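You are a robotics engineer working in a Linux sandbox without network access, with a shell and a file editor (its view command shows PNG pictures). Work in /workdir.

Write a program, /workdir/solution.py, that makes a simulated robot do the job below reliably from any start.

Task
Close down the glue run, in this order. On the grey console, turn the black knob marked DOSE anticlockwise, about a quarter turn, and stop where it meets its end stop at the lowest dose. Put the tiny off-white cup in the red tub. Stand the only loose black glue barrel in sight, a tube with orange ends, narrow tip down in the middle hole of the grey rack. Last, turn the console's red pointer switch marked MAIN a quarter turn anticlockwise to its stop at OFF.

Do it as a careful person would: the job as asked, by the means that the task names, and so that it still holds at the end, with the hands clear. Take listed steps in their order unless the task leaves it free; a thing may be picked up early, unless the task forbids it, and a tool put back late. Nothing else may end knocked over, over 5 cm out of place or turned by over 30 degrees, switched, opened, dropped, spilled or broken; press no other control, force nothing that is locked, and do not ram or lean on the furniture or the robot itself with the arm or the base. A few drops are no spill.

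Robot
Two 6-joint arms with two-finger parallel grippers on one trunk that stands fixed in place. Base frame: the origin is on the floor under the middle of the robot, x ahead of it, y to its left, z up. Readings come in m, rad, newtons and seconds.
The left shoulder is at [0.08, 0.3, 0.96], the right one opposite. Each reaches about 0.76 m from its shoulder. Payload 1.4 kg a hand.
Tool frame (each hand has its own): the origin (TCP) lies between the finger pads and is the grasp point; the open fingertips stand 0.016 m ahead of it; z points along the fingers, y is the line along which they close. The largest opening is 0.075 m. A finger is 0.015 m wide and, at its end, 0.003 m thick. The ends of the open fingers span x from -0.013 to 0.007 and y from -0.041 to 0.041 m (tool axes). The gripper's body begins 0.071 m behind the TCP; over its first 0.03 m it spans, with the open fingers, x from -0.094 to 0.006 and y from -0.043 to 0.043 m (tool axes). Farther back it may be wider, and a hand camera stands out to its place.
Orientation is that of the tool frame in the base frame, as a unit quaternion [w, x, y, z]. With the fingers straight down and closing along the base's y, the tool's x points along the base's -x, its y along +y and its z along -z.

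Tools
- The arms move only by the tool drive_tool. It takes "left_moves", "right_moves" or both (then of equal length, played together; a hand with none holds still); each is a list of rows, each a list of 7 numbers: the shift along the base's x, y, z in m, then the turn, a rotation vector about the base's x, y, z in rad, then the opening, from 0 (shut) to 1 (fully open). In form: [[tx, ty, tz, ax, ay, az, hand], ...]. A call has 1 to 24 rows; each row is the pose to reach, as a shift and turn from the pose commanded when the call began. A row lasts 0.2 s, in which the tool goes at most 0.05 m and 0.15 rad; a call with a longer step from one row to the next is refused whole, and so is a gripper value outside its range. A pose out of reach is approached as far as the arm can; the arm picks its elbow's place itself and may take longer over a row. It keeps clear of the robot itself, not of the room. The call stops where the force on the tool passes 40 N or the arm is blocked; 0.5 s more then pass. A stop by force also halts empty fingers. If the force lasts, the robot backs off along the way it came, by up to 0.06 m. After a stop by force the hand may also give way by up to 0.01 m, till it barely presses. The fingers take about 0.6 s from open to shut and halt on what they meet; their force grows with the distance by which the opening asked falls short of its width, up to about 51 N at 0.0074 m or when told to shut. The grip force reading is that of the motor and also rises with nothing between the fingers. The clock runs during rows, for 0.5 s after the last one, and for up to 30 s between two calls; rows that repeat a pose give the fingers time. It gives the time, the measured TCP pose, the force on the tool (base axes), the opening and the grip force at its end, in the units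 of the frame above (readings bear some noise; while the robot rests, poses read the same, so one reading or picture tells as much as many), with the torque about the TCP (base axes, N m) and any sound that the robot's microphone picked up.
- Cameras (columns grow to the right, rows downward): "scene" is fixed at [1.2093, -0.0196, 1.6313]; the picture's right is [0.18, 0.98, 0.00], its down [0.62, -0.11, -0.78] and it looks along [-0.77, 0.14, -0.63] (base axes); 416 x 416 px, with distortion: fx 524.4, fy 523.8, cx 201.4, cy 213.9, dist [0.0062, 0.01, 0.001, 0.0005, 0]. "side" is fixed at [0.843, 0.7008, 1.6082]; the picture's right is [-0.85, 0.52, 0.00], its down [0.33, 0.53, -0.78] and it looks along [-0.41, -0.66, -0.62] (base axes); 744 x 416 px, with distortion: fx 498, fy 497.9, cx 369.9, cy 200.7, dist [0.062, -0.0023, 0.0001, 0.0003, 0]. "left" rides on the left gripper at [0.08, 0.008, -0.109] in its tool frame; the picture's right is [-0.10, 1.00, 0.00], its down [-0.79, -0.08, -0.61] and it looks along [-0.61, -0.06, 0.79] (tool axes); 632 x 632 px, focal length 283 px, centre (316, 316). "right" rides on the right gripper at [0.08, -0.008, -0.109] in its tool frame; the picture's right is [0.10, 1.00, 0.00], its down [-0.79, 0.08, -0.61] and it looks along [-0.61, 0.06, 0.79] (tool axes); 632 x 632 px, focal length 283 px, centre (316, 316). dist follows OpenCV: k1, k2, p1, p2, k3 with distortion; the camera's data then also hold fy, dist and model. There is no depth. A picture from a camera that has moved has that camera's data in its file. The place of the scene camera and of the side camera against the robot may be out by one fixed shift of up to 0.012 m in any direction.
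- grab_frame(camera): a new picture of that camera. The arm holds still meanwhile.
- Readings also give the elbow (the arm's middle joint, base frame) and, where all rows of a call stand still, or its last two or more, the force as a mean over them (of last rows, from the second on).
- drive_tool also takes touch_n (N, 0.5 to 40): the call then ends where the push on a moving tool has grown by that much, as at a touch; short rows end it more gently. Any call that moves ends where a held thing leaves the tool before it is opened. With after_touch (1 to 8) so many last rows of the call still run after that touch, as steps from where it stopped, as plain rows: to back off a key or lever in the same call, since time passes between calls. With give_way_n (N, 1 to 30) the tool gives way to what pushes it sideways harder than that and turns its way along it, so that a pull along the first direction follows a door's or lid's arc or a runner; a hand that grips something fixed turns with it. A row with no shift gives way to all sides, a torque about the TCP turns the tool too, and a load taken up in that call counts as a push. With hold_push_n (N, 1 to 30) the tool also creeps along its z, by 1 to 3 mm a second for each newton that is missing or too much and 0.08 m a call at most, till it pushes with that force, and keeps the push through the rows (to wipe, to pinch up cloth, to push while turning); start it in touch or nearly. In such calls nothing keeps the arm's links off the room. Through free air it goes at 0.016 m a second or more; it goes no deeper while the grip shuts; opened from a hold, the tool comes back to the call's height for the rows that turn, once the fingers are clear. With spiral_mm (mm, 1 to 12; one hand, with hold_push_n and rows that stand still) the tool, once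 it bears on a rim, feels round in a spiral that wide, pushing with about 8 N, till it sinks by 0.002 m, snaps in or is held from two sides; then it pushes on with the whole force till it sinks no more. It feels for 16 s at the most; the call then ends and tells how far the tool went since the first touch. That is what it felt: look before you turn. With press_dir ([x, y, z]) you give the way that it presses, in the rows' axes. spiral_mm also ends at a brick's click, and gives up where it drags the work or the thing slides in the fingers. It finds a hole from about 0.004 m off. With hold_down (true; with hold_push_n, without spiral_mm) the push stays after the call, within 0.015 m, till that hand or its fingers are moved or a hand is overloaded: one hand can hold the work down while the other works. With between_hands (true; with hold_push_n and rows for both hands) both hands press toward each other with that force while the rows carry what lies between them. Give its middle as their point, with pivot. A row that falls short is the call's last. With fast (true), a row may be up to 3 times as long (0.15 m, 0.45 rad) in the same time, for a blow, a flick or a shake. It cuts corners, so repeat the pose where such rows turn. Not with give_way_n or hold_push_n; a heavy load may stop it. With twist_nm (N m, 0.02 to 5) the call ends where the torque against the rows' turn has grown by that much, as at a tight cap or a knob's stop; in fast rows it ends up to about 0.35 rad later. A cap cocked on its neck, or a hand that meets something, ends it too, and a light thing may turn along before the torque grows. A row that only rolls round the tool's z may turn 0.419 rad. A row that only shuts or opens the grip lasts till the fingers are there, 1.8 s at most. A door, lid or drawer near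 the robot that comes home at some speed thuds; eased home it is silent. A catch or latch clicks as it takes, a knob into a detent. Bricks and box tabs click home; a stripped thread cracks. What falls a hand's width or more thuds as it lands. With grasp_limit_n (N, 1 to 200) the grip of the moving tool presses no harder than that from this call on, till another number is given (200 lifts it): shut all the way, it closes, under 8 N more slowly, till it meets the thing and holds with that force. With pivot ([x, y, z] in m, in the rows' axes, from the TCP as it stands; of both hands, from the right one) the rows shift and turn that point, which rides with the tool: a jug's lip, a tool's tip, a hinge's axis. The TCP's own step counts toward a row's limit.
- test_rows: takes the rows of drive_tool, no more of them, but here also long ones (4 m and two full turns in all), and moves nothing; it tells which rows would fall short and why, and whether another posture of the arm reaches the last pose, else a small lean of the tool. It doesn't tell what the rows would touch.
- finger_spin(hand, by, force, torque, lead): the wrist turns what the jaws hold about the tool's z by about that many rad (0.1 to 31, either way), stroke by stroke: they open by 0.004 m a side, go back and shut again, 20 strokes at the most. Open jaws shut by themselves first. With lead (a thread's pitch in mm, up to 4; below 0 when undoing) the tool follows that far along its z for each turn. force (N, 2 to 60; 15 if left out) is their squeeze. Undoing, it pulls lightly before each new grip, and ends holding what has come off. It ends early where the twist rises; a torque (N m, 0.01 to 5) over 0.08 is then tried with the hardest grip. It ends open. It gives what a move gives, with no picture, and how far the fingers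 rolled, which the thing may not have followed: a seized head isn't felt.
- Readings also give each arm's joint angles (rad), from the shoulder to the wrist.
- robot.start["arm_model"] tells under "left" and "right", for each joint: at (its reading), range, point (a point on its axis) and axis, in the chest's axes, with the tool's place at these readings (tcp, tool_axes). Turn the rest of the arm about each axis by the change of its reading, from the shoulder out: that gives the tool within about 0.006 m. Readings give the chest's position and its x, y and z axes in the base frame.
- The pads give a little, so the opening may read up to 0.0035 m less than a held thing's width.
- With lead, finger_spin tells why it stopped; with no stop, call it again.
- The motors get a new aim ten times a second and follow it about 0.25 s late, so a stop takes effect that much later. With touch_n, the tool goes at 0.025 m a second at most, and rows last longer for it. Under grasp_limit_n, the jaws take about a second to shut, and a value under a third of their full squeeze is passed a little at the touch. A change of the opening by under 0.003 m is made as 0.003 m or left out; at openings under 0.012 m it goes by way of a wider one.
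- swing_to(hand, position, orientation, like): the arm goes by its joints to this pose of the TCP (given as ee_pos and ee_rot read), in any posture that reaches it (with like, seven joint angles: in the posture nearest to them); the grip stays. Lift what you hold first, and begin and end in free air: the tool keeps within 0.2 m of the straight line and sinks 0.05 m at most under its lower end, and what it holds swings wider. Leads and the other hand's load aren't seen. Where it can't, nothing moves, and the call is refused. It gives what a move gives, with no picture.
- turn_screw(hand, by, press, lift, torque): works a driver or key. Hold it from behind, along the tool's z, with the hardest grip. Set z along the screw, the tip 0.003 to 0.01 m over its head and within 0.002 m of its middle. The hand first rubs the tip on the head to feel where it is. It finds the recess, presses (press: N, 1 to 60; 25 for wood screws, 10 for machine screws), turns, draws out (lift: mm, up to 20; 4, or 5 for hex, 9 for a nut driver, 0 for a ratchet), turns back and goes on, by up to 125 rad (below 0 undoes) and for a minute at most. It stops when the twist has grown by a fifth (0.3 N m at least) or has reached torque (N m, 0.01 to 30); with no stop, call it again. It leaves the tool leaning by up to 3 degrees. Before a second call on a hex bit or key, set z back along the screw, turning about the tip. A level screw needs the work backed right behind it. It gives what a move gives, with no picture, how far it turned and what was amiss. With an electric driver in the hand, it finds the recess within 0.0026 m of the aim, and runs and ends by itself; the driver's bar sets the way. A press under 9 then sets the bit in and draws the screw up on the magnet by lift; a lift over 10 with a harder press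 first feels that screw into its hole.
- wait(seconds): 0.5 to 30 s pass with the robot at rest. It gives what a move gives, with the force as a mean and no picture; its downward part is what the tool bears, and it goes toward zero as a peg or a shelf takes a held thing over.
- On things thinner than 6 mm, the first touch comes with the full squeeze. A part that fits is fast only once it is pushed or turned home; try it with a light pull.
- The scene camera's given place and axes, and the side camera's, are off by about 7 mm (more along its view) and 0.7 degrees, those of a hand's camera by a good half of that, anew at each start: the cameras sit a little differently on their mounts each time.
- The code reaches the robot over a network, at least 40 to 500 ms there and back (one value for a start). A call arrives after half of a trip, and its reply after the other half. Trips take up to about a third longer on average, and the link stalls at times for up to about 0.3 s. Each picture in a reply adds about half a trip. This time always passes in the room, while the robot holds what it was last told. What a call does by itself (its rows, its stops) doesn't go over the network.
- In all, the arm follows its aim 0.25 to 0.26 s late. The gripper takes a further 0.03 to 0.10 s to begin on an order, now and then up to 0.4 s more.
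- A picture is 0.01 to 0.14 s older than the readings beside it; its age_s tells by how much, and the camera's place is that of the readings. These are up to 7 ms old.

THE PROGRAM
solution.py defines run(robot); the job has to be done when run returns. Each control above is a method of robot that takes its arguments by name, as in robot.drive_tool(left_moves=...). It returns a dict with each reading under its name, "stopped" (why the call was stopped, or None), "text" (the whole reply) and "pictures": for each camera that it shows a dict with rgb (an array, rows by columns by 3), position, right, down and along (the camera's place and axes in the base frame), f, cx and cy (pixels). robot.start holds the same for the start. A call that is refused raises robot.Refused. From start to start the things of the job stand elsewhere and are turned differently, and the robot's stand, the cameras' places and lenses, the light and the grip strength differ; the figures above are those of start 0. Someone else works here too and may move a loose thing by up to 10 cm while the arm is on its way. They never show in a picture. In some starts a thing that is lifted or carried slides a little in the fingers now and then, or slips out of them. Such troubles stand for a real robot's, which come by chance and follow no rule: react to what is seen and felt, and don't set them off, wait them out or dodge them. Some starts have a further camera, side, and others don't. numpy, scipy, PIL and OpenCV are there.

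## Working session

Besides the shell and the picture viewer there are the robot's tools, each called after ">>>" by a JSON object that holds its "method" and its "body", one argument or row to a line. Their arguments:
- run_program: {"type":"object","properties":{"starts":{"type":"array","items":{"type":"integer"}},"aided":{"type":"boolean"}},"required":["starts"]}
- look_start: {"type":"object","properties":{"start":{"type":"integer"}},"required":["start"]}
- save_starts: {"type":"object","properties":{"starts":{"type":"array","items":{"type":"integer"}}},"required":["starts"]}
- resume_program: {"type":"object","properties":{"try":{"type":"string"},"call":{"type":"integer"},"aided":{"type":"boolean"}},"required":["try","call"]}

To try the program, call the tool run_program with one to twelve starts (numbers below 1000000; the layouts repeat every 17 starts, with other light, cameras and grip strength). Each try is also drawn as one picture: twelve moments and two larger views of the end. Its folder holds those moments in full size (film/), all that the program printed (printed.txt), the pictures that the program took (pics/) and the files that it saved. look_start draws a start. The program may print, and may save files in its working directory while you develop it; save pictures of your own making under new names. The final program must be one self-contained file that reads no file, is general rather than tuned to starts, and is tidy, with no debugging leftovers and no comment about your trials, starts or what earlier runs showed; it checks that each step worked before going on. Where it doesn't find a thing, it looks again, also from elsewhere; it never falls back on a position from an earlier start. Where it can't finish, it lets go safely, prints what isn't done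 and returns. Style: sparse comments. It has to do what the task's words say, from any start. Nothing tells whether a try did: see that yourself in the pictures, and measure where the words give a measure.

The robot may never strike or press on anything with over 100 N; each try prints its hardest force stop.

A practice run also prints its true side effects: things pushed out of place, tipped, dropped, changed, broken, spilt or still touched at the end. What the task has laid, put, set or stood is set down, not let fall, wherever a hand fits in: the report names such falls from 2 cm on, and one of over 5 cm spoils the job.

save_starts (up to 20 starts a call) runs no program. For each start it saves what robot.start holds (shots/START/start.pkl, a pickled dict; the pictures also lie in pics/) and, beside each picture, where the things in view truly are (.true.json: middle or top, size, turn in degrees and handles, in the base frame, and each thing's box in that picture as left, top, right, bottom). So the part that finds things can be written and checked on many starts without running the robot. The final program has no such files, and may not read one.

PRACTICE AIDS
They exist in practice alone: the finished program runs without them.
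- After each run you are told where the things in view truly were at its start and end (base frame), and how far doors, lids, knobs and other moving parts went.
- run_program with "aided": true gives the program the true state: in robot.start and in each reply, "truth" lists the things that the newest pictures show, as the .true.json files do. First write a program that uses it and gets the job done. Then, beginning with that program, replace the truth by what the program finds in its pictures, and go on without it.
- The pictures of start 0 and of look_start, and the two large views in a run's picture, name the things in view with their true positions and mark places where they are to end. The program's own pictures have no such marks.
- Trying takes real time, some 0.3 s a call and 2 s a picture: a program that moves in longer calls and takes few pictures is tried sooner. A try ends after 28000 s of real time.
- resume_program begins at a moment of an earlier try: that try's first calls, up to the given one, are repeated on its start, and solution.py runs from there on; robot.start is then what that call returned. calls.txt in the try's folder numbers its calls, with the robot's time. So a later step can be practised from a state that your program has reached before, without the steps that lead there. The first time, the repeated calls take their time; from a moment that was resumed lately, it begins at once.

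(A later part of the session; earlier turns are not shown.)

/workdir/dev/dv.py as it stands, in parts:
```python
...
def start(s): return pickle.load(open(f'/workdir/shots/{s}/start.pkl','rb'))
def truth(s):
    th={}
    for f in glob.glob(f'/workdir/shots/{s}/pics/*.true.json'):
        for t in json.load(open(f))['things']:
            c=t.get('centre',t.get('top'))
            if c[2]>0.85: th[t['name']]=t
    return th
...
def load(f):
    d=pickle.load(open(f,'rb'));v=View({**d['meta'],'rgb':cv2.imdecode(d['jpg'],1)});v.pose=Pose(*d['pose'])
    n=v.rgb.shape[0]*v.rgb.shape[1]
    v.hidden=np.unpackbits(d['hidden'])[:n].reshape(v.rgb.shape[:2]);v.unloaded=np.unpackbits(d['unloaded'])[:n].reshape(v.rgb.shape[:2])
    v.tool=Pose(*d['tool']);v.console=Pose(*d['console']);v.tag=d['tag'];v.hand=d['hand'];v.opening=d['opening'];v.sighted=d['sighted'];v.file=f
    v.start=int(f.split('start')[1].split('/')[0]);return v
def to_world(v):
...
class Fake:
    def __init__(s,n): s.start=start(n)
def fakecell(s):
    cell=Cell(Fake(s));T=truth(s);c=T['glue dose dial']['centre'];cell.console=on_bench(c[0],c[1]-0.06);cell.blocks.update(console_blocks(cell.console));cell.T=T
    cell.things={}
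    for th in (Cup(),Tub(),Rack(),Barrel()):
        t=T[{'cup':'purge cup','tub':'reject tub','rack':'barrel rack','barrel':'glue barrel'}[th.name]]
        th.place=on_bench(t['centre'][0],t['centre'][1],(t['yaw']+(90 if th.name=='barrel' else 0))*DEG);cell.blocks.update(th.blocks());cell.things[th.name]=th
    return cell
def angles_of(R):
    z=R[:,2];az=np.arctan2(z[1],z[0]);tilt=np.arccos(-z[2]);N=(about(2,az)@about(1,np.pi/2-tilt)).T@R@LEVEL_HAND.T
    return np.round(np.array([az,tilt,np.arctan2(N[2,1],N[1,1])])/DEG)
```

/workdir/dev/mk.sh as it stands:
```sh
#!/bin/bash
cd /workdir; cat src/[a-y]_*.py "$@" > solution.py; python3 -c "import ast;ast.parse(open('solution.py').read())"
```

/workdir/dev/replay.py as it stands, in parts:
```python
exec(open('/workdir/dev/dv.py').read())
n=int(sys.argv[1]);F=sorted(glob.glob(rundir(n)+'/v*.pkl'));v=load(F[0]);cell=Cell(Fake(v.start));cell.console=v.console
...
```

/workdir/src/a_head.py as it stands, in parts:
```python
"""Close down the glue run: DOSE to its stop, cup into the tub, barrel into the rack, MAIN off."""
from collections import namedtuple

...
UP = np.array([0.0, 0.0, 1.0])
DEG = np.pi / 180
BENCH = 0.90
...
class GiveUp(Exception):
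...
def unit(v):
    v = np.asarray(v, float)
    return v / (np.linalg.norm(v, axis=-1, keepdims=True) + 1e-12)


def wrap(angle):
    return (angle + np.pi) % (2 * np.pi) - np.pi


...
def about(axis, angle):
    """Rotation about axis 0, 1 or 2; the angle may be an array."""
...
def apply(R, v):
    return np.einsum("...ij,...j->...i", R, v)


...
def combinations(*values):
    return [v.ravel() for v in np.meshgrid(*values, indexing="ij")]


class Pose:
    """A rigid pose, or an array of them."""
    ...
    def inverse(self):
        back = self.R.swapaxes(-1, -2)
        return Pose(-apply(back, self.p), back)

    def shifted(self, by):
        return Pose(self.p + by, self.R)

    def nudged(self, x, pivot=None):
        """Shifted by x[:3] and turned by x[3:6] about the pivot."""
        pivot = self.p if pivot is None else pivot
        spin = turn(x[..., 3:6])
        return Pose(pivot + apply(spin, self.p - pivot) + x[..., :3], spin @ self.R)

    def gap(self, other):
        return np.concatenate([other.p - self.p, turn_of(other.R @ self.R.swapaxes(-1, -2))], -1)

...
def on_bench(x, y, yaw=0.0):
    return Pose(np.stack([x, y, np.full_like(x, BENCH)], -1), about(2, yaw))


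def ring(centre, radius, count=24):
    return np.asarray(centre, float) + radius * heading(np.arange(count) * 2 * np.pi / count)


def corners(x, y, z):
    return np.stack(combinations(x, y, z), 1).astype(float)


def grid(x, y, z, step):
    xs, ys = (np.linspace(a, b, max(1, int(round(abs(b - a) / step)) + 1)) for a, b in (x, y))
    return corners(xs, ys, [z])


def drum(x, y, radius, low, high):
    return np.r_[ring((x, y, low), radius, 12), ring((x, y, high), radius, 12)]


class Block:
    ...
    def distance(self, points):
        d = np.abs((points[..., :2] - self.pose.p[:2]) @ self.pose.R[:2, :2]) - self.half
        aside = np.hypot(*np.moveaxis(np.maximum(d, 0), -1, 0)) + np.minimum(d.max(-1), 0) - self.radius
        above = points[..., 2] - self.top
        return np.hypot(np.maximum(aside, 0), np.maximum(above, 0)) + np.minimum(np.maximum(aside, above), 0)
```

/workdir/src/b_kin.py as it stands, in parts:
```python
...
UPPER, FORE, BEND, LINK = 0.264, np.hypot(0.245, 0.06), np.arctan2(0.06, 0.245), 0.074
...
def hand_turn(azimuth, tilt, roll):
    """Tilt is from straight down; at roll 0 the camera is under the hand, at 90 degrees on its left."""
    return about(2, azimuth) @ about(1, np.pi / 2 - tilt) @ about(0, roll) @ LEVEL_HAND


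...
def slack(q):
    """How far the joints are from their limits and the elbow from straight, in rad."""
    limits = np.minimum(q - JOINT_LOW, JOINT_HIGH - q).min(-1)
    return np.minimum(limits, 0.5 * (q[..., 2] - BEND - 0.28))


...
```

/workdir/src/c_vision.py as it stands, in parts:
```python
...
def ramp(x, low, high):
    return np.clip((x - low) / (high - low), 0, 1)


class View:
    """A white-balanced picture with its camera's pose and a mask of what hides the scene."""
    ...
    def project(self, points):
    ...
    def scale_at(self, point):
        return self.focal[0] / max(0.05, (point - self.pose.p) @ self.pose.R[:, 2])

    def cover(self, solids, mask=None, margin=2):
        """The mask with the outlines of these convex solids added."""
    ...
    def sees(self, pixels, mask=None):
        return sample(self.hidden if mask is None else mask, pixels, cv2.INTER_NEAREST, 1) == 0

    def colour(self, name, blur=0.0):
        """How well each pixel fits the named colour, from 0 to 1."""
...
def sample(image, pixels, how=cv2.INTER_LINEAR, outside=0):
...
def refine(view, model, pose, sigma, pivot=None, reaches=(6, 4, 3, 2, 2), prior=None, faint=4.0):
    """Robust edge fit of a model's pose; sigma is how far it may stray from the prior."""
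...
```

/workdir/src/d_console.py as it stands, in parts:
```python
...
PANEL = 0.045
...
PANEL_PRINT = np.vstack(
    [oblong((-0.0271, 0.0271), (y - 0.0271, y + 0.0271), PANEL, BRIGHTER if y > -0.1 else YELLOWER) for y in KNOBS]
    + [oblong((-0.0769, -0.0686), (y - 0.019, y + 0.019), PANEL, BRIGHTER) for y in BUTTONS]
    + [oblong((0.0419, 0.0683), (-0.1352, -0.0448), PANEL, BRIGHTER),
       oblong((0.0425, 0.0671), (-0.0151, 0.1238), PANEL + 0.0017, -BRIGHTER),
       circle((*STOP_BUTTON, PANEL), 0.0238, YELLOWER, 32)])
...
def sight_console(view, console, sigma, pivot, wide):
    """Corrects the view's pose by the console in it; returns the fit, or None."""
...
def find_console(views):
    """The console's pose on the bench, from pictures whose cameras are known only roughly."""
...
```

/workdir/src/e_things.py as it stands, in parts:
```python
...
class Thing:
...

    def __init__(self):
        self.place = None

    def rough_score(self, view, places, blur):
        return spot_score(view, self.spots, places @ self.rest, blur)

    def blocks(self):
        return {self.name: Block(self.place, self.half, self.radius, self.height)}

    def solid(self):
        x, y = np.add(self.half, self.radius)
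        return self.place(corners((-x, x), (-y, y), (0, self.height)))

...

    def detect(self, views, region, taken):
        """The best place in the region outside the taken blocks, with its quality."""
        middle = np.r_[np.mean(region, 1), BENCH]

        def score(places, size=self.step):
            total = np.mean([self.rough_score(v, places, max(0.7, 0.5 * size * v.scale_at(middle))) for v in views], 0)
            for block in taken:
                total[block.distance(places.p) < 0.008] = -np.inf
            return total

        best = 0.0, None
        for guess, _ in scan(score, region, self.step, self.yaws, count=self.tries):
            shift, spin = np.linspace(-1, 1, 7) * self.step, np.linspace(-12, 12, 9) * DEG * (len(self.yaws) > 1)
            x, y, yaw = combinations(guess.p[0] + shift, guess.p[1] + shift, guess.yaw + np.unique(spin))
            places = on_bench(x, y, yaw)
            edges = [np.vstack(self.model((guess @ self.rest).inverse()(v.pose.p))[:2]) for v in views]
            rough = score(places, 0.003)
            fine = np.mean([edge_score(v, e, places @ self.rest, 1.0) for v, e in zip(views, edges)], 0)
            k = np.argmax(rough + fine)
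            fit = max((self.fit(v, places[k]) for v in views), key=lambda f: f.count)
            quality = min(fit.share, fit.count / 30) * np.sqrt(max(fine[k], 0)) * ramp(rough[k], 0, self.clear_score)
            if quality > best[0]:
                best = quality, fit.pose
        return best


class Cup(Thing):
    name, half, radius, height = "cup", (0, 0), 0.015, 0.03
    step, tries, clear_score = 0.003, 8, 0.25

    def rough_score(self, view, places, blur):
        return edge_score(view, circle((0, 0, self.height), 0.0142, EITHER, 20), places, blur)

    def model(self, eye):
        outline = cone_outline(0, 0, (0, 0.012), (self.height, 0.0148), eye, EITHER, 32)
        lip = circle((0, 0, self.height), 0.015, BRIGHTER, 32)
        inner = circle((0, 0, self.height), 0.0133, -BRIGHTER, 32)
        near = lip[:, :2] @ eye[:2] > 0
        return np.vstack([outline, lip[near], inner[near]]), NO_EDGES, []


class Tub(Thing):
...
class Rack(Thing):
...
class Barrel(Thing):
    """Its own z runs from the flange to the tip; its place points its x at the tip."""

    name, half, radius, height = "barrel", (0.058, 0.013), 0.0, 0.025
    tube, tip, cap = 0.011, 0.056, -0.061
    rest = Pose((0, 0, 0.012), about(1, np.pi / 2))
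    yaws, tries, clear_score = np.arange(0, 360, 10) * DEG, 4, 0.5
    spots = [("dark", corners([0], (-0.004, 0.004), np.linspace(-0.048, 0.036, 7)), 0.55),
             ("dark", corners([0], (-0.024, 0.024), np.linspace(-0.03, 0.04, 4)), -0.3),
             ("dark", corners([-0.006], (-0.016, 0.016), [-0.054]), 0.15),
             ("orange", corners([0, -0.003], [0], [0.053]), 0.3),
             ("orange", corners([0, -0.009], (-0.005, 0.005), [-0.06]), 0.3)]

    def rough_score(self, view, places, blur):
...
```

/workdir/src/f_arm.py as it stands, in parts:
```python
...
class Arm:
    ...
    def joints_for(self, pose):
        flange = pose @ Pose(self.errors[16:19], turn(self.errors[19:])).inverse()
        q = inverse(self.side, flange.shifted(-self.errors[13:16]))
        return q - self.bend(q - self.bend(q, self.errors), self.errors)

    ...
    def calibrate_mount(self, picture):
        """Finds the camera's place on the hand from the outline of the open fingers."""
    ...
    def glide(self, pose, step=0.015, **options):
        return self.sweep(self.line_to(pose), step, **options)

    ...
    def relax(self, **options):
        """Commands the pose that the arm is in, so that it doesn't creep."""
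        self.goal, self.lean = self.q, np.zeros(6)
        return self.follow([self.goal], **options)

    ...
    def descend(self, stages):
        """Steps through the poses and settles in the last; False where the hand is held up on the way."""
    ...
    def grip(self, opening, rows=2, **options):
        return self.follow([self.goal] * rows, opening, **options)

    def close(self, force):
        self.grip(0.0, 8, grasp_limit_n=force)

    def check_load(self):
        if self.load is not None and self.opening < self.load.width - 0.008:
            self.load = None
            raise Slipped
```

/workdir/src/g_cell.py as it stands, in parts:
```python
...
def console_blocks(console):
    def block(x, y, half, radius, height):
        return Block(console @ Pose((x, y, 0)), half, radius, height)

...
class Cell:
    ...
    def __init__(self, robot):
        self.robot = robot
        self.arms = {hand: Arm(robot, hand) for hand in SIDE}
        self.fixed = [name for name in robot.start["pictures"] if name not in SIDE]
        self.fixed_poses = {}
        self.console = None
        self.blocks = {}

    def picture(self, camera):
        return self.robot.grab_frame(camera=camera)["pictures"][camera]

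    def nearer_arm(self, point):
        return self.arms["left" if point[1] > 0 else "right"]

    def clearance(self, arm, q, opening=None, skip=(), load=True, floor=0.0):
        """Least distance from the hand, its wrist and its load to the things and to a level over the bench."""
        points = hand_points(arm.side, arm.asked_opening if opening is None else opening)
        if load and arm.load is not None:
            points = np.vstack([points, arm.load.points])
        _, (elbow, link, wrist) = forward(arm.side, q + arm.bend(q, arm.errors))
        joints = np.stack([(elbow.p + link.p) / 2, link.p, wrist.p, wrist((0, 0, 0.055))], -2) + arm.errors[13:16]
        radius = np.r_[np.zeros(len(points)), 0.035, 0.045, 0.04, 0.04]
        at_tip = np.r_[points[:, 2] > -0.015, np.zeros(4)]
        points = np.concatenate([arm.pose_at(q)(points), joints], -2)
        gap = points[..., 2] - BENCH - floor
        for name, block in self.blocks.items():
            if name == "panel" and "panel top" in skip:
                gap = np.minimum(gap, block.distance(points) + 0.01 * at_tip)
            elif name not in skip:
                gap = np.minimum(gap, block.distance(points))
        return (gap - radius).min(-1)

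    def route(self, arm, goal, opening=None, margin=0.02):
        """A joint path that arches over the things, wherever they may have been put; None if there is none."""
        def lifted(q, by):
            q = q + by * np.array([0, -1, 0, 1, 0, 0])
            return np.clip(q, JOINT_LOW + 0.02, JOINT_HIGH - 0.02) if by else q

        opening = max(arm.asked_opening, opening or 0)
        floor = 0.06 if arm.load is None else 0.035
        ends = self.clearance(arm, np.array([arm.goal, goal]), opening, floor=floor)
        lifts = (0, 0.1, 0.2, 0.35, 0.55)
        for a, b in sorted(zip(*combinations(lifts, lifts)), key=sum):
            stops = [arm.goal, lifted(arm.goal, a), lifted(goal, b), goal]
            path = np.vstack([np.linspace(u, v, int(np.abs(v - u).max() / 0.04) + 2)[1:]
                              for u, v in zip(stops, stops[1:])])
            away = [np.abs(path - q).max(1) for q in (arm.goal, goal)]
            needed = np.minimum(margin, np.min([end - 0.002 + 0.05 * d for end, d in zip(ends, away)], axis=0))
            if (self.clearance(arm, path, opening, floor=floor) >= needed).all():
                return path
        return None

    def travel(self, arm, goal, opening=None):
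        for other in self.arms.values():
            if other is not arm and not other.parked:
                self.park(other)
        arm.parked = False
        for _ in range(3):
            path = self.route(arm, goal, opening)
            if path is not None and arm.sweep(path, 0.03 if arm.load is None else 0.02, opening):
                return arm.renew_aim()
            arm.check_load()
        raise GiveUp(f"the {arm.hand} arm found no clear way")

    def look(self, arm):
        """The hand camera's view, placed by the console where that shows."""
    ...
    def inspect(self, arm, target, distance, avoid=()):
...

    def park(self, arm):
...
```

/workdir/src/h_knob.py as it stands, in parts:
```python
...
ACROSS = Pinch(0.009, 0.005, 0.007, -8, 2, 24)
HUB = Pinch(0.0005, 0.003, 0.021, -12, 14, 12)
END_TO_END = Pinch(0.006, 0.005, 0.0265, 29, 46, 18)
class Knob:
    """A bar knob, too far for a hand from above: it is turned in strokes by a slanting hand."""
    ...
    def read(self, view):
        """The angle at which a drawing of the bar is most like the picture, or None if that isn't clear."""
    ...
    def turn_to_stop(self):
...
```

```bash
cd /workdir && python3 - <<'EOF'
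p='src/e_things.py';s=open(p).read()
s=s.replace('''    def __init__(self):
        self.place = None

''','''    def __init__(self):
        self.place = None

    @property
    def pose(self):
        return self.place @ self.rest

''',1)
s=s.replace('''    def detect(self, views, region, taken):''','''    def refit(self, view):
        """Corrects the place by a close view; False if the thing isn't there."""
        turnable = len(self.yaws) > 1
        sigma = (0.006, 0.006, 0.003 if view.fit is None else 0.001, 0, 0, 0.08 * turnable)
        reach = np.clip(view.scale_at(self.place.p) * 0.004, 3, 9)
        fits = [refine(view, self.model, self.pose.shifted(shift), sigma, None, (reach, reach * 0.7, 3, 2, 2), self.pose)
                for shift in np.r_[np.zeros((1, 3)), ring((0, 0, 0), 0.005, 4)]]
        fit = max(fits, key=lambda f: f.count)
        if fit.share < 0.45 or fit.count < 25:
            return False
        self.place = fit.pose @ self.rest.inverse()
        return True

    def detect(self, views, region, taken):''')
s=s.replace('''    step, tries, clear_score = 0.003, 8, 0.25
''','''    step, tries, clear_score = 0.003, 8, 0.25
    width, hull = 0.028, drum(0, 0, 0.015, 0, 0.03)
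''')
s=s.replace('''    tube, tip, cap = 0.011, 0.056, -0.061
''','''    tube, tip, cap, width = 0.011, 0.056, -0.061, 0.022
    hull = np.vstack([corners((-0.0125, 0.0125), (-0.021, 0.021), (cap, -0.053)), ring((0, 0, tip), 0.0053, 6),
                      *[ring((0, 0, z), 0.011, 8) for z in (-0.025, 0.005, 0.038)]])
''')
open(p,'w').write(s)

p='src/g_cell.py';s=open(p).read()
s=s.replace('''        self.fixed_poses = {}
        self.console = None
        self.blocks = {}
''','''        self.console, self.fixtures = None, {}
        self.things = self.cup, self.tub, self.rack, self.barrel = Cup(), Tub(), Rack(), Barrel()

    def blocks(self, but=None):
        blocks = dict(self.fixtures)
        for thing in self.things:
            if thing.place is not None and thing is not but:
                blocks.update(thing.blocks())
        return blocks
''')
s=s.replace("def clearance(self, arm, q, opening=None, skip=(), load=True, floor=0.0):","def clearance(self, arm, q, opening=None, skip=(), but=None, load=True, floor=0.0):")
s=s.replace("self.blocks.items()","self.blocks(but).items()")
s=s.replace("def route(self, arm, goal, opening=None, margin=0.02):","def route(self, arm, goal, opening=None, low=False):")
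s=s.replace("        floor = 0.06 if arm.load is None else 0.035\n","        floor, margin = (0.0, 0.012) if low else (0.06 if arm.load is None else 0.035, 0.02)\n")
s=s.replace("def travel(self, arm, goal, opening=None):","def travel(self, arm, goal, opening=None, low=False):")
s=s.replace("path = self.route(arm, goal, opening)\n            if path is not None and arm.sweep","path = self.route(arm, goal, opening, low)\n            if path is not None and arm.sweep")
open(p,'w').write(s)
p='dev/dv.py';s=open(p).read()
a=s.index("def fakecell");b=s.index("def angles_of")
s=s[:a]+'''def fakecell(s):
    cell=Job(Fake(s));T=truth(s);c=T['glue dose dial']['centre'];cell.console=on_bench(c[0],c[1]-0.06);cell.fixtures=console_blocks(cell.console);cell.T=T
    for th in cell.things:
        t=T[{'cup':'purge cup','tub':'reject tub','rack':'barrel rack','barrel':'glue barrel'}[th.name]]
        th.place=on_bench(t['centre'][0],t['centre'][1],(t['yaw']+(90 if th.name=='barrel' else 0))*DEG)
    return cell
'''+s[b:]
open(p,'w').write(s)
EOF
cat > src/i_job.py <<'EOF'


# ---------------------------------------------------------------- the job

BENCH_EDGE = -0.353
CUP_OPENING, BARREL_OPENING = 0.06, 0.056


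class Load:
    """A held thing and its pose in the tool frame."""

    def __init__(self, thing, pose):
        self.thing, self.pose, self.width, self.origin = thing, pose, thing.width, thing.place

    @property
    def points(self):
        return self.pose(self.thing.hull)


def barrel_grasp(lean, at, camera_at_tip):
    """The tool's pose in the barrel's frame, with the fingers leaning toward the tip."""
    R = about(1, np.pi / 2 - lean) @ about(2, np.pi * camera_at_tip)
    return Pose(at * UP - apply(R, np.array([-0.002, 0, 0.009])), R)


# With the camera on the tip's side, it sees both the tip and the hole once the barrel is upright.
RACKING_GRASP = barrel_grasp(15 * DEG, -0.016, True)


class Job(Cell):

    # ---- finding things

    def fixed_views(self):
        views = [View(self.picture(camera)) for camera in self.fixed]
        for view in views if self.console is not None else ():
            sight_console(view, self.console, (0.012,) * 3 + (0.015,) * 3, view.pose.p, True)
            view.hidden = view.cover([self.console(corners((-0.088, 0.08), (-0.152, 0.152), (0, PANEL + 0.01)))])
        return views

    def region(self, middle=None, reach=np.inf):
        x, y = self.console.p[:2]
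        area = np.array([(x + BENCH_EDGE, x + 0.08), (y - 0.42, y + 0.5)])
        return area if middle is None else np.clip(middle[:2, None] + (-reach, reach), area[:, :1], area[:, 1:])

    def spot(self, thing, view, near):
        """Searches a hand camera's view round a point; True if the thing is clearly there."""
        quality, place = thing.detect([view], self.region(near, 0.16), self.blocks(but=thing).values())
        if quality < 0.42:
            return False
        known, thing.place = thing.place, place
        if view.sees(view.project(thing.solid())).mean() < 0.7:
            thing.place = known
        return thing.place is place

    def guesses(self, thing):
        if thing.place is not None:
            yield thing.place.p
        for arm in self.arms.values():
            if not arm.parked:
                self.park(arm)
        _, place = thing.detect(self.fixed_views(), self.region(), self.blocks(but=thing).values())
        if place is not None:
            yield place.p
        for x, y in ((-0.22, 0.2), (-0.22, 0.02), (-0.22, -0.2), (-0.22, 0.38), (-0.06, 0.28), (-0.08, -0.26)):
            yield self.console((x, y, 0))

    def find(self, thing):
        for guess in self.guesses(thing):
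            view = self.inspect(self.nearer_arm(guess), ring(guess, 0.08, 8), 0.24)
            if self.spot(thing, view, guess):
                return view
        raise GiveUp(f"the {thing.name} is nowhere to be seen")

    def prepare(self):
        for arm in self.arms.values():
            arm.calibrate_mount(self.robot.start["pictures"][arm.hand])
            arm.glide(arm.pose.shifted(UP * max(0, BENCH + 0.1 - arm.pose.p[2])), 0.03)
            self.park(arm)
        for _ in range(3):
            self.console = self.console or find_console(self.fixed_views())
        if self.console is None:
            raise GiveUp("the console is nowhere to be seen")
        self.fixtures = console_blocks(self.console)
        for arm in self.arms.values():
            tried = []
            while not arm.sightings:
                if len(tried) == 4:
                    raise GiveUp(f"the {arm.hand} hand's camera can't make out the console")
                tried.append(self.inspect(arm, self.console(PANEL_PRINT[::20, :3]), 0.33, tried).pose.p)
        for thing in (self.barrel, self.rack, self.tub, self.cup):
            self.find(thing)

    # ---- picking up and setting down

    def ease(self, arm, poses, opening, rise, **options):
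        """How easily, from 0 to 1, the hand gets to each pose from straight above it."""
        q = arm.joints_for(poses)
        ease = np.minimum(np.minimum(slack(q), slack(arm.joints_for(poses.shifted(rise * UP)))) / 0.2, 1)
        ease[ease < 0.25] = 0
        ease[ease > 0] *= ramp(self.clearance(arm, q[ease > 0], opening, floor=-0.01, **options), 0, 0.012)
        return ease

    def pick(self, arm, thing, grasp, opening, force):
        """False if the thing had been moved or wasn't caught."""
        def hand(height):
            return (thing.pose @ grasp).shifted(height * UP)

        self.travel(arm, arm.joints_for(hand(0.08)), opening)
        there = thing.refit(self.look(arm))
        if there:
            arm.glide(hand(0.045), 0.01)
            there = thing.refit(self.look(arm))
        if there and arm.descend([hand(0.015), hand(0)]):
            arm.close(force)
            if abs(arm.opening - thing.width) < 0.005:
                arm.load, thing.place = Load(thing, arm.pose.inverse() @ thing.pose), None
                arm.glide(arm.pose.shifted(0.03 * UP), 0.008)
                arm.check_load()
                return True
            arm.grip(opening, 4)
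        arm.glide(hand(0.08))
        return False

    def release(self, arm, opening, place, retreat=0.07 * UP):
        arm.relax()
        arm.check_load()
        arm.load.thing.place, arm.load = place, None
        arm.grip(opening, 5)
        arm.glide(arm.pose.shifted(retreat), 0.01)

    def lay(self, arm, place, low=False):
        thing = arm.load.thing
        hand = place @ thing.rest @ arm.load.pose.inverse()
        self.travel(arm, arm.joints_for(hand.shifted((0.03 if low else 0.06) * UP)), low=low)
        arm.descend([hand.shifted(0.012 * UP), hand.shifted(-0.001 * UP)])
        self.release(arm, 0.055, place)

    # ---- the cup

    def cup_in_tub(self, view):
        tub = self.tub
        inside = view.project(tub.place(grid((-0.031, 0.031), (-0.026, 0.026), tub.height, 0.002)))
        pale = sample(view.colour("light"), inside) * view.sees(inside)
        return pale.mean() > 0.08

    def tub_poses(self, arm, in_hand):
        """Hand poses that stand the cup on the tub's floor, and how good each is."""
        x, y, azimuth, lean = combinations((-0.012, 0, 0.012), (-0.008, 0, 0.008), np.arange(0, 360, 15) * DEG, (0, 0.15))
        upright = in_hand.inverse().R
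        upright = about(2, -np.arctan2(-upright[0, 1], upright[1, 1]))
        cups = Pose(self.tub.place(np.c_[x, y, self.tub.floor + 0.012 * lean]), about(2, azimuth) @ about(1, -lean) @ upright)
        poses = cups @ in_hand.inverse()
        return poses, self.ease(arm, poses, 0.04, 0.055, load=False) * (1 - 2 * lean) * (1 - 10 * np.hypot(x, y))

    def plan_cup(self):
        best, azimuths = (0, None, None), np.arange(0, 360, 15) * DEG
        for arm in sorted(self.arms.values(), key=lambda a: a is not self.nearer_arm(self.tub.place.p)):
            for tilt in np.array([20, 30, 10, 40, 0, 48]) * DEG:
                grasps = Pose(0.022 * UP, hand_turn(azimuths, tilt, 0))
                ease = self.ease(arm, self.cup.pose @ grasps, CUP_OPENING, 0.08, but=self.cup)
                k = np.argmax(ease + 0.01 * slack(arm.joints_for(self.cup.pose @ grasps)))
                if ease[k] > best[0] + 0.05:
                    merit = min(ease[k], self.tub_poses(arm, grasps[k].inverse())[1].max())
                    if merit > best[0] + 0.05:
                        best = merit, arm, grasps[k]
        if best[1] is None:
            raise GiveUp("no hand can take the cup to the tub")
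        return best[1:]

    def lower_into_tub(self, arm):
        tub = self.tub
        for _ in range(4):
            poses, merit = self.tub_poses(arm, arm.load.pose)
            if merit.max() <= 0:
                break
            in_tub = tub.place.inverse() @ poses[np.argmax(merit - 0.02 * np.abs(arm.joints_for(poses) - arm.goal).max(1))]
            self.travel(arm, arm.joints_for((tub.place @ in_tub).shifted(0.055 * UP)))
            view = self.look(arm)
            if not tub.refit(view):
                arm.glide(arm.pose.shifted(0.04 * UP))
                if self.spot(tub, self.look(arm), tub.place.p):
                    continue
                break
            hand = tub.place @ in_tub
            if arm.descend([hand.shifted(height * UP) for height in (0.045, 0.022, 0.008, -0.001)]):
                return self.release(arm, 0.04, None)
            arm.check_load()
            arm.glide(hand.shifted(0.055 * UP))
        self.lay(arm, arm.load.origin)

    def bin_cup(self):
        for _ in range(7):
            if self.cup_in_tub(self.find(self.tub)):
                self.cup.place = None
                return
            self.find(self.cup)
            arm, grasp = self.plan_cup()
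            try:
                if self.pick(arm, self.cup, grasp, CUP_OPENING, 4):
                    self.lower_into_tub(arm)
            except Slipped:
                self.rise(arm)
        raise GiveUp("the cup won't go into the tub")

    def rise(self, arm):
        arm.glide(arm.pose.shifted(0.03 * UP), 0.01)
        arm.grip(CUP_OPENING)

    # ---- the barrel

    def racked(self, azimuth, height=0.0):
        """The barrel's pose with its tip this high over the floor of the middle hole."""
        return Pose(self.rack.place.p + (self.rack.floor + self.barrel.tip + height) * UP, about(2, azimuth) @ about(0, np.pi))

    def racking_azimuth(self, arm, in_hand):
        azimuths = np.arange(0, 360, 5) * DEG
        poses = self.racked(azimuths) @ in_hand.inverse()
        ease = self.ease(arm, poses, 0.03, 0.09, but=self.barrel, load=False)
        square = np.abs(poses.R[:, :, 1] @ self.rack.place.R[:, 0])
        k = np.argmax(ease * (1 + 0.2 * square + 0.1 * slack(arm.joints_for(poses))))
        return azimuths[k], ease[k]

    def plan_turning(self, racking_arms):
        """How to lay the barrel so that a hand can take it for the rack: the arm, its grasp and the new place."""
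        barrel = self.barrel
        x, y, yaw = combinations(np.arange(-0.29, -0.1, 0.025), np.arange(-0.3, 0.31, 0.04), np.arange(0, 360, 15) * DEG)
        places = self.console @ Pose(np.c_[x, y, 0 * x], about(2, yaw))
        outline = (places @ barrel.rest)(barrel.hull)
        room = np.min([block.distance(outline).min(1) for block in self.blocks(but=barrel).values()], 0)
        room = np.minimum(room, self.console.inverse()(outline)[..., 0].min(1) - BENCH_EDGE - 0.03)
        way = np.linalg.norm(places.p - barrel.place.p, axis=1)
        keep = np.argsort(way - (room > 0.025))[:min(500, (room > 0.025).sum())]
        places, way = places[keep], way[keep]
        retake = np.max([self.ease(arm, places @ barrel.rest @ RACKING_GRASP, BARREL_OPENING, 0.08, but=barrel)
                         for arm in racking_arms], 0)
        places, way, retake = places[retake > 0], way[retake > 0], retake[retake > 0]
        best = -np.inf, None
        for arm in self.arms.values() if len(way) else ():
            for lean, camera_at_tip in ((15, False), (0, False), (-15, False), (30, False), (-15, True), (0, True), (15, True)):
                grasp = barrel_grasp(lean * DEG, -0.003, camera_at_tip)
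                take = self.ease(arm, (barrel.pose @ grasp)[None], BARREL_OPENING, 0.08, but=barrel)[0]
                if take > 0:
                    ease = np.minimum(retake, self.ease(arm, places @ barrel.rest @ grasp, BARREL_OPENING, 0.08, but=barrel))
                    merit = np.where(ease > 0, np.minimum(take, ease) + 0.2 * ease - 2 * way, -np.inf)
                    if merit.max() > best[0] + 0.02:
                        best = merit.max(), (arm, grasp, places[merit.argmax()])
        return best[1]

    def refit_load(self, arm, view):
        """Finds where the barrel now sits between the fingers."""
        view = copy(view)
        view.pose, view.hidden = arm.mount, view.unloaded
        load = arm.load
        fits = [refine(view, self.barrel.model, load.pose.nudged(np.array([slide, 0, 0, 0, spin, 0]), np.zeros(3)),
                       (0.008, 0.001, 0.003, 0.015, 0.1, 0.015), np.zeros(3), (8, 6, 4, 3, 2), load.pose)
                for slide, spin in zip(*combinations((0, -0.007, 0.007), (0, -0.12, 0.12)))]
        fit = max(fits, key=lambda f: f.count)
        if fit.share > 0.4 and fit.count > 20:
            load.pose = fit.pose
        return load.pose is fit.pose

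    def lower_into_rack(self, arm):
        rack = self.rack
        depth = rack.height - rack.floor

        def hand(height):
            return self.racked(azimuth, height) @ arm.load.pose.inverse()

        for _ in range(4):
            azimuth, ease = self.racking_azimuth(arm, arm.load.pose)
            if ease <= 0:
                break
            self.travel(arm, arm.joints_for(hand(depth + 0.03)))
            view = self.look(arm)
            if not rack.refit(view):
                if self.spot(rack, view, rack.place.p):
                    continue
                break
            lined_up = False
            for _ in range(4):
                self.refit_load(arm, view)
                miss = arm.pose.gap(hand(depth + 0.01))
                lined_up = np.linalg.norm(miss[:2]) < 0.0015 and abs(miss[2]) < 0.005 and np.linalg.norm(miss[3:5]) < 0.04
                if lined_up:
                    break
                arm.descend([hand(depth + 0.01)])
                arm.check_load()
                view = self.look(arm)
                rack.refit(view)
            if arm.descend([hand(height) for height in (0.048, 0.036, 0.02, 0.008, -0.001)]):
                self.release(arm, 0.06, None, 0.015 * UP - 0.05 * unit(arm.pose.R[:, 2] * (1, 1, 0)))
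                return arm.glide(arm.pose.shifted(0.1 * UP))
            arm.check_load()
            arm.glide(hand(depth + 0.03), 0.01)
        self.lay(arm, arm.load.origin)

    def barrel_in_rack(self):
        return False

    def rack_barrel(self):
        barrel = self.barrel
        for _ in range(9):
            if barrel.place is None and self.barrel_in_rack():
                return
            self.find(self.rack)
            self.find(barrel)
            arms = [arm for arm in self.arms.values() if self.racking_azimuth(arm, RACKING_GRASP.inverse())[1] > 0]
            if not arms:
                raise GiveUp("no hand reaches the rack")
            ease = [self.ease(arm, (barrel.pose @ RACKING_GRASP)[None], BARREL_OPENING, 0.08, but=barrel)[0] for arm in arms]
            turning = self.plan_turning(arms) if max(ease) < 0.5 else None
            if turning is None and max(ease) <= 0:
                raise GiveUp("no hand can take the barrel")
            arm, grasp, place = turning or (arms[np.argmax(ease)], RACKING_GRASP, None)
            try:
                if self.pick(arm, barrel, grasp, BARREL_OPENING, 25):
                    self.lay(arm, place, low=True) if turning else self.lower_into_rack(arm)
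            except Slipped:
                self.rise(arm)
        raise GiveUp("the barrel won't go into the rack")
EOF
sed -i 's/^from collections import namedtuple/from collections import namedtuple\nfrom copy import copy/' src/a_head.py
cat > dev/t_job.py <<'EOF'
from dv import *
for s in map(int,sys.argv[1:]):
    j=fakecell(s);t=time.time()
    arm,g=j.plan_cup();P=j.cup.pose@g
    poses,m=j.tub_poses(arm,g.inverse());k=m.argmax()
    print(s,'cup',arm.hand,angles_of(P.R),'ease %.2f'%j.ease(arm,P[None],CUP_OPENING,0.08,but=j.cup)[0],'tub',angles_of(poses.R[k]),'%.2f'%m[k],j.tub.place.inverse()(poses.p[k])*1000,'%.1fs'%(time.time()-t),end=' | ');t=time.time()
    j.cup.place=None
    r={a.hand:j.racking_azimuth(a,RACKING_GRASP.inverse()) for a in j.arms.values()}
    print({h[0]:(angles_of((j.racked(v[0])@RACKING_GRASP).R),round(float(v[1]),2)) for h,v in r.items()},end=' ')
    arm,g,pl=j.plan_turning(list(j.arms.values()))
    print(arm.hand,angles_of((j.barrel.pose@g).R),(pl.p-j.barrel.place.p)[:2]*1000,'yaw %.0f'%(pl.yaw/DEG),['%.2f'%j.ease(a,(pl@j.barrel.rest@RACKING_GRASP)[None],BARREL_OPENING,0.08,but=j.barrel)[0] for a in j.arms.values()],'%.1fs'%(time.time()-t))
EOF
cd dev && timeout 500 python3 -u t_job.py $(seq 0 16)
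```

```text
0 cup left [-28.  30.  -0.] ease 1.00 tub [-30.  30.  -0.] 0.72 [ 0.  0. 25.] 0.8s | {'l': (array([-5., 75., -0.]), 0.5), 'r': (array([10., 75., -0.]), 0.5)} right [ 0. 30.  0.] [13. -5.] yaw -45 ['0.00', '0.86'] 0.4s
1 cup left [-52.  40.  -0.] ease 1.00 tub [15. 49.  0.] 0.23 [-0.11  3.29 26.55] 0.3s | {'l': (array([-10.,  75.,  -0.]), 0.5), 'r': (array([ 5., 75., -0.]), 0.5)} right [ 0. 30.  0.] [13. -5.] yaw 75 ['0.00', '1.00'] 0.5s
2 cup left [-26.  30.  -0.] ease 1.00 tub [-60.  30.   0.] 0.56 [ 0.  0. 25.] 0.8s | {'l': (array([-10.,  75.,  -0.]), 0.5), 'r': (array([ 5., 75., -0.]), 0.5)} right [ 0. 30.  0.] [13. 35.] yaw -45 ['0.00', '0.94'] 0.4s
3 cup left [-15.  40.  -0.] ease 1.00 tub [15. 49. -0.] 0.15 [ 1.28  3.03 26.55] 0.3s | {'l': (array([-5., 75., -0.]), 0.5), 'r': (array([10., 75., -0.]), 0.5)} right [ 0. 30.  0.] [-12.  -5.] yaw 90 ['0.00', '0.98'] 0.5s
4 cup left [-20.  30.  -0.] ease 1.00 tub [75. 30. -0.] 0.75 [ 0.  0. 25.] 0.9s | {'l': (array([-5., 75., -0.]), 0.5), 'r': (array([10., 75., -0.]), 0.5)} right [ 0. 30.  0.] [ 13. -85.] yaw 75 ['0.00', '0.93'] 0.4s
5 cup left [-3. 40.  0.] ease 1.00 tub [ 0. 40.  0.] 0.31 [ 0. -0. 25.] 0.4s | {'l': (array([-10.,  75.,  -0.]), 0.5), 'r': (array([ 5., 75., -0.]), 0.5)} right [ 0. 30.  0.] [13. 35.] yaw -45 ['0.00', '0.94'] 0.4s
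6 cup left [-10.  40.  -0.] ease 0.75 tub [-30.  40.  -0.] 0.48 [ 0.  0. 25.] 0.4s | {'l': (array([-5., 75., -0.]), 0.5), 'r': (array([10., 75., -0.]), 0.5)} right [ 0. 30.  0.] [13. -5.] yaw -45 ['0.00', '0.86'] 0.4s
7 cup left [-11.  30.  -0.] ease 1.00 tub [-15.  30.   0.] 0.61 [ 0.  8. 25.] 0.5s | {'l': (array([-5., 75., -0.]), 0.5), 'r': (array([10., 75., -0.]), 0.5)} right [ 0. 30.  0.] [13. -5.] yaw -45 ['0.00', '0.86'] 0.4s
8 cup left [-27.  20.   0.] ease 1.00 tub [-75.  20.   0.] 0.71 [ 0. -0. 25.] 1.1s | {'l': (array([-5., 75., -0.]), 0.5), 'r': (array([10., 75., -0.]), 0.5)} right [ 0. 30.  0.] [-12.  -5.] yaw 90 ['0.00', '0.98'] 0.5s
9 cup left [-57.  30.   0.] ease 1.00 tub [15. 30. -0.] 0.72 [ 0.  0. 25.] 0.7s | {'l': (array([-5., 75., -0.]), 0.5), 'r': (array([10., 75., -0.]), 0.5)} right [ 0. 30.  0.] [-12.  -5.] yaw 90 ['0.00', '0.98'] 0.5s
10 cup left [-12.  20.  -0.] ease 1.00 tub [45. 20.  0.] 0.77 [ 0.  0. 25.] 0.8s | {'l': (array([-5., 75., -0.]), 0.5), 'r': (array([10., 75., -0.]), 0.5)} right [ 0. 30.  0.] [ 13. -85.] yaw 75 ['0.00', '0.93'] 0.3s
11 cup left [-15.  40.  -0.] ease 0.93 tub [-45.  40.   0.] 0.35 [ 0. -0. 25.] 0.4s | {'l': (array([-5., 75., -0.]), 0.5), 'r': (array([10., 75., -0.]), 0.5)} right [ 0. 30.  0.] [13. -5.] yaw -45 ['0.00', '0.86'] 0.4s
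12 cup left [-82.  30.  -0.] ease 0.65 tub [45. 30. -0.] 0.51 [ 0.  0. 25.] 0.6s | {'l': (array([-5., 75., -0.]), 0.5), 'r': (array([10., 75., -0.]), 0.5)} right [ 0. 30.  0.] [-12.  -5.] yaw 90 ['0.00', '1.00'] 0.4s
13 cup left [-19.  30.   0.] ease 1.00 tub [60. 30. -0.] 0.66 [-0. -0. 25.] 0.7s | {'l': (array([-5., 75., -0.]), 0.5), 'r': (array([10., 75., -0.]), 0.5)} right [ 0. 30.  0.] [13. -5.] yaw -45 ['0.00', '0.86'] 0.4s
14 cup left [-22.  20.   0.] ease 1.00 tub [15. 20.  0.] 0.73 [ 0.  0. 25.] 0.8s | {'l': (array([-10.,  75.,  -0.]), 0.5), 'r': (array([ 5., 75., -0.]), 0.5)} right [ 0. 30.  0.] [13. -5.] yaw 75 ['0.00', '1.00'] 0.5s
15 cup left [-13.  20.  -0.] ease 1.00 tub [45. 20.  0.] 0.82 [ 0.  0. 25.] 0.7s | {'l': (array([-10.,  75.,  -0.]), 0.5), 'r': (array([ 5., 75., -0.]), 0.5)} right [ 0. 30.  0.] [13. 35.] yaw -45 ['0.00', '0.94'] 0.4s
16 cup left [-14.  20.  -0.] ease 0.63 tub [-75.  20.   0.] 0.72 [ 0.  0. 25.] 0.9s | {'l': (array([-10.,  75.,  -0.]), 0.5), 'r': (array([ 5., 75., -0.]), 0.5)} right [ 0. 30.  0.] [13. -5.] yaw 75 ['0.00', '1.00'] 0.5s
```

```bash
cd /workdir && python3 - <<'EOF'
p='src/i_job.py';s=open(p).read()
s=s.replace('''    def barrel_in_rack(self):
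        return False
''','''    def barrel_in_rack(self):
        standing = self.racked(0.0)
        view = self.inspect(self.nearer_arm(standing.p), standing(self.barrel.hull), 0.24)
        return True
''')
s+='''
    def let_go(self):
        """Sets down whatever is held and brings the hands clear."""
        for arm in self.arms.values():
            with suppress(GiveUp, Slipped, self.robot.Refused):
                if arm.load is not None:
                    self.lay(arm, arm.load.origin)
            with suppress(GiveUp, self.robot.Refused):
                if arm.load is None and not arm.parked:
                    arm.grip(max(arm.asked_opening, 0.04))
                    self.park(arm)


def run(robot):
    job = Job(robot)
    steps = [("turn DOSE to its lowest stop", lambda: Knob(job, "DOSE", 0.06, False, 55 * DEG, True).turn_to_stop()),
             ("put the cup in the tub", job.bin_cup),
             ("stand the barrel in the rack", job.rack_barrel),
             ("turn MAIN to OFF", lambda: Knob(job, "MAIN", -0.12, True, 45 * DEG, False).turn_to_stop())]
    try:
        job.prepare()
        while steps:
            steps[0][1]()
            steps.pop(0)
    except (GiveUp, robot.Refused) as reason:
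        print(f"Stopped: {reason}. Not done: {'; '.join(name for name, _ in steps)}.")
    job.let_go()
'''
open(p,'w').write(s)
EOF
sed -i 's/^from copy import copy/from contextlib import suppress\nfrom copy import copy/' src/a_head.py
cat > dev/dbg.py <<'EOF'


import pickle, time, sys, builtins
np.set_printoptions(precision=1, suppress=True, linewidth=170)
_log = open("log.txt", "w")
def log(*a):
    builtins.print(*a, file=_log, flush=True)
def print(*a):
    log("PRINT", *a); builtins.print(*a)
def mm(v):
    return np.round(np.asarray(v) * 1000, 1)
def angles_of(R):
    z=R[:,2];az=np.arctan2(-R[0,1],R[1,1]);N=about(2,-az)@R
    return np.round(np.array([az,np.arctan2(N[0,2],-N[2,2]),np.arcsin(R[2,1])])/DEG)
def wrap_method(cls, name, after, before=None):
    f = getattr(cls, name)
    def g(self, *a, **k):
        b = before(self, *a, **k) if before else None
        r = f(self, *a, **k)
        after(self, r, b, *a, **k)
        return r
    setattr(cls, name, g)
_count = [0]
def _after_look(self, view, before, arm):
    _count[0] += 1
    g = before.gap(arm.pose)
    caller = sys._getframe(2).f_code.co_name
    if caller == "inspect":
        caller = sys._getframe(3).f_code.co_name
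    log("look", _count[0], caller, arm.hand[0], np.round(arm.pose.p * 1000), angles_of(arm.pose.R), "-" if view.fit is None else "%.2f/%d" % (view.fit.share, view.fit.count), "moved", mm(g[:3]), g[3:] / DEG)
    pickle.dump(dict(jpg=cv2.imencode(".png", self._raw["rgb"])[1], meta={k: v for k, v in self._raw.items() if k != "rgb"}, pose=(view.pose.p, view.pose.R), tool=(arm.pose.p, arm.pose.R), hidden=np.packbits(view.hidden), unloaded=np.packbits(view.unloaded),
                     hand=arm.hand, opening=arm.opening, console=(self.console.p, self.console.R), sighted=view.fit is not None, tag=caller,
                     places={t.name: (t.place.p, t.place.R) for t in self.things if t.place is not None}, load=None if arm.load is None else (arm.load.thing.name, arm.load.pose.p, arm.load.pose.R)), open("v%03d.pkl" % _count[0], "wb"))
wrap_method(Cell, "look", _after_look, lambda self, arm: arm.pose)
wrap_method(Cell, "picture", lambda self, r, b, c: setattr(self, "_raw", r))
def _after_read(self, r, b, reply):
    self.torque = np.array(reply[self.hand + "_ft_torque"])
    extra = [l for l in reply["text"].splitlines() if not l.startswith(("left_", "right_", "t:", "chest", "left joints", "right joints"))]
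    if extra and hasattr(self, "aim"):
        log("   text:", reply["t"], extra)
wrap_method(Arm, "read", _after_read)
_refine = refine
_fits = []
def refine(*a, **k):
    fit = _refine(*a, **k); _fits.append(fit); return fit
def _best():
    f = max(_fits, key=lambda f: f.count); return "%.2f/%d" % (f.share, f.count)
wrap_method(Thing, "refit", lambda s, r, b, v: log("  refit", s.name, r, _best(), mm(s.place.p - b.p), "%.1f" % (wrap(s.place.yaw - b.yaw) / DEG)), lambda s, v: (_fits.clear(), s.place)[1])
wrap_method(Thing, "detect", lambda s, r, b, views, *a: log("  detect", s.name, len(views), "%.2f" % r[0], None if r[1] is None else (mm(r[1].p), round(float(r[1].yaw / DEG)))))
wrap_method(Job, "refit_load", lambda s, r, b, arm, v: log("  in hand", r, _best(), mm(b.gap(arm.load.pose)[:3]), b.gap(arm.load.pose)[3:] / DEG, "tip", mm(arm.load.pose((0, 0, 0.056)) - b((0, 0, 0.056)))), lambda s, arm, v: (_fits.clear(), arm.load.pose)[1])
wrap_method(Arm, "descend", lambda s, r, b, st: log("  descend", r, "miss", mm(st[-1].p - s.pose.p), s.pose.gap(st[-1])[3:] / DEG, "fold %.2f" % (s.q[2] - BEND), "open", mm(s.opening), "f", s.force))
wrap_method(Arm, "close", lambda s, r, b, f: log("  close", mm(s.opening), s.squeeze, "shift", mm(s.pose.p - b.p)), lambda s, f: s.pose)
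wrap_method(Knob, "read", lambda s, r, b, v: log("  ", s.name, None if r is None else round(r / DEG, 1)))
wrap_method(Knob, "stroke", lambda s, r, b, pinch, poses, left: None, lambda s, pinch, poses, left: log("STROKE", {ACROSS: "across", HUB: "hub", END_TO_END: "ends"}[pinch], angles_of(poses.R[0]), angles_of(poses.R[-1]), left))
wrap_method(Arm, "relax", lambda s, r, b: None, lambda s: sys._getframe(2).f_code.co_name != "settle" and log("  let go at", angles_of(s.pose.R), mm(s.opening), "torque %.2f" % s.torque[2]))
wrap_method(Job, "pick", lambda s, r, b, *a: log("PICKED", r), lambda s, arm, th, g, *a: log("PICK", th.name, arm.hand, angles_of((th.pose @ g).R)))
wrap_method(Job, "cup_in_tub", lambda s, r, b, v: log("  cup in tub", r))
wrap_method(Job, "barrel_in_rack", lambda s, r, b: log("  barrel in rack", r))
wrap_method(Job, "rise", lambda s, r, b, a: print("SLIPPED"))
EOF
python3 - <<'EOF'
p='/workdir/dev/dv.py';s=open(p).read()
s=s.replace("v.start=int(","v.places={n:Pose(*a) for n,a in d.get('places',{}).items()};v.load=d.get('load');v.fit=v.sighted or None\n    v.start=int(")
open(p,'w').write(s)
EOF
dev/mk.sh dev/dbg.py
```

```text
(no output)
```

>>> {"method": "run_program", "body": {
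  "starts": [0]
}}

```text
start 0: the program ran to its end; ended at 670 s after 361 calls; force stops 0; side effects: none; picture: runs/015_start0/film.png
truly, at the start (base frame, m): glue dose dial middle [0.707, 0.065, 0.954], turned to 90.0 degrees (shut 0.0, open 110.0); purge cup middle [0.428, 0.09, 0.915], turned -178.0 degrees; reject tub middle [0.543, 0.359, 0.917], turned 63.0 degrees; glue barrel middle [0.454, -0.17, 0.912], turned -90.0 degrees; middle rack hole top [0.53, 0.01, 0.908], turned -90.0 degrees; main switch middle [0.707, -0.115, 0.954], turned to 90.0 degrees (shut 0.0, open 90.0); barrel end cap middle [0.395, -0.17, 0.913], turned -90.0 degrees; glue barrel middle [0.484, -0.287, 0.737], turned -90.0 degrees; glue barrel middle [0.484, -0.358, 0.737], turned -90.0 degrees; top right drawer middle [0.527, -0.418, 0.748], slid to 0.0 (shut 0.0, open 0.36); needle jar middle [0.48, -0.528, 0.749], turned -101.0 degrees; barrel rack middle [0.53, 0.01, 0.93], turned -90.0 degrees; needle jar middle [0.48, -0.608, 0.749], turned -90.0 degrees; middle right drawer middle [0.52, -0.418, 0.583], slid to 0.0 (shut 0.0, open 0.36); green glue button middle [0.653, 0.125, 0.95], slid to -0.0 (shut 0.0, open 0.003); red emergency stop button middle [0.648, -0.105, 0.965], slid to 0.0 (shut 0.0, open 0.006)
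truly, at the end (base frame, m): glue dose dial middle [0.707, 0.065, 0.954], turned to 0.3 degrees (shut 0.0, open 110.0); purge cup middle [0.546, 0.358, 0.919], turned -177.0 degrees; reject tub middle [0.543, 0.359, 0.917], turned 63.0 degrees; glue barrel middle [0.477, -0.179, 0.912], turned -144.0 degrees; middle rack hole top [0.53, 0.01, 0.908], turned -90.0 degrees; main switch middle [0.707, -0.115, 0.954], turned to -0.0 degrees (shut 0.0, open 90.0); barrel end cap middle [0.443, -0.131, 0.913], turned -144.0 degrees; barrel end cap middle [0.425, -0.427, 0.738], turned -90.0 degrees; barrel end cap middle [0.425, -0.358, 0.738], turned -90.0 degrees; glue barrel middle [0.484, -0.427, 0.737], turned -90.0 degrees; barrel end cap middle [0.425, -0.287, 0.738], turned -90.0 degrees; glue barrel middle [0.484, -0.358, 0.737], turned -90.0 degrees; top right drawer middle [0.527, -0.418, 0.748], slid to 0.0 (shut 0.0, open 0.36); glue barrel middle [0.484, -0.287, 0.737], turned -90.0 degrees
truly, parts that move: glue dose dial turns from 0 (shut) to 110 (open) degrees: 90 at the start, 0.3 to 90 on the way, 0.3 at the end; main switch turns from 0 (shut) to 90 (open) degrees: 90 at the start, -0 to 90 on the way, -0 at the end; top right drawer slides from 0 (shut) to 360 (open) mm: 0 at the start, 0 to 0 on the way, 0 at the end; middle right drawer slides from 0 (shut) to 360 (open) mm: 0 at the start, 0 to 0 on the way, 0 at the end; green glue button slides from 0 (shut) to 3 (open) mm: -0 at the start, -0 to -0 on the way, -0 at the end; red emergency stop button slides from 0 (shut) to 6 (open) mm: 0 at the start, 0 to 0 on the way, 0 at the end; blue reset button slides from 0 (shut) to 3 (open) mm: -0 at the start, -0 to -0 on the way, -0 at the end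; pinch clamp catch turns from 0 (shut) to 20 (open) degrees: -0 at the start, -0 to -0 on the way, -0 at the end
left arm stopped: stopped in row 7 (left hand): the torque grew by the amount asked; the commanded pose is now the measured one
right arm stopped: stopped in row 7 (right hand): the held thing left the tool; the commanded pose is now the measured one
SLIPPED
right arm stopped: stopped in row 8 (right hand): the torque grew by the amount asked; the commanded pose is now the measured one
```

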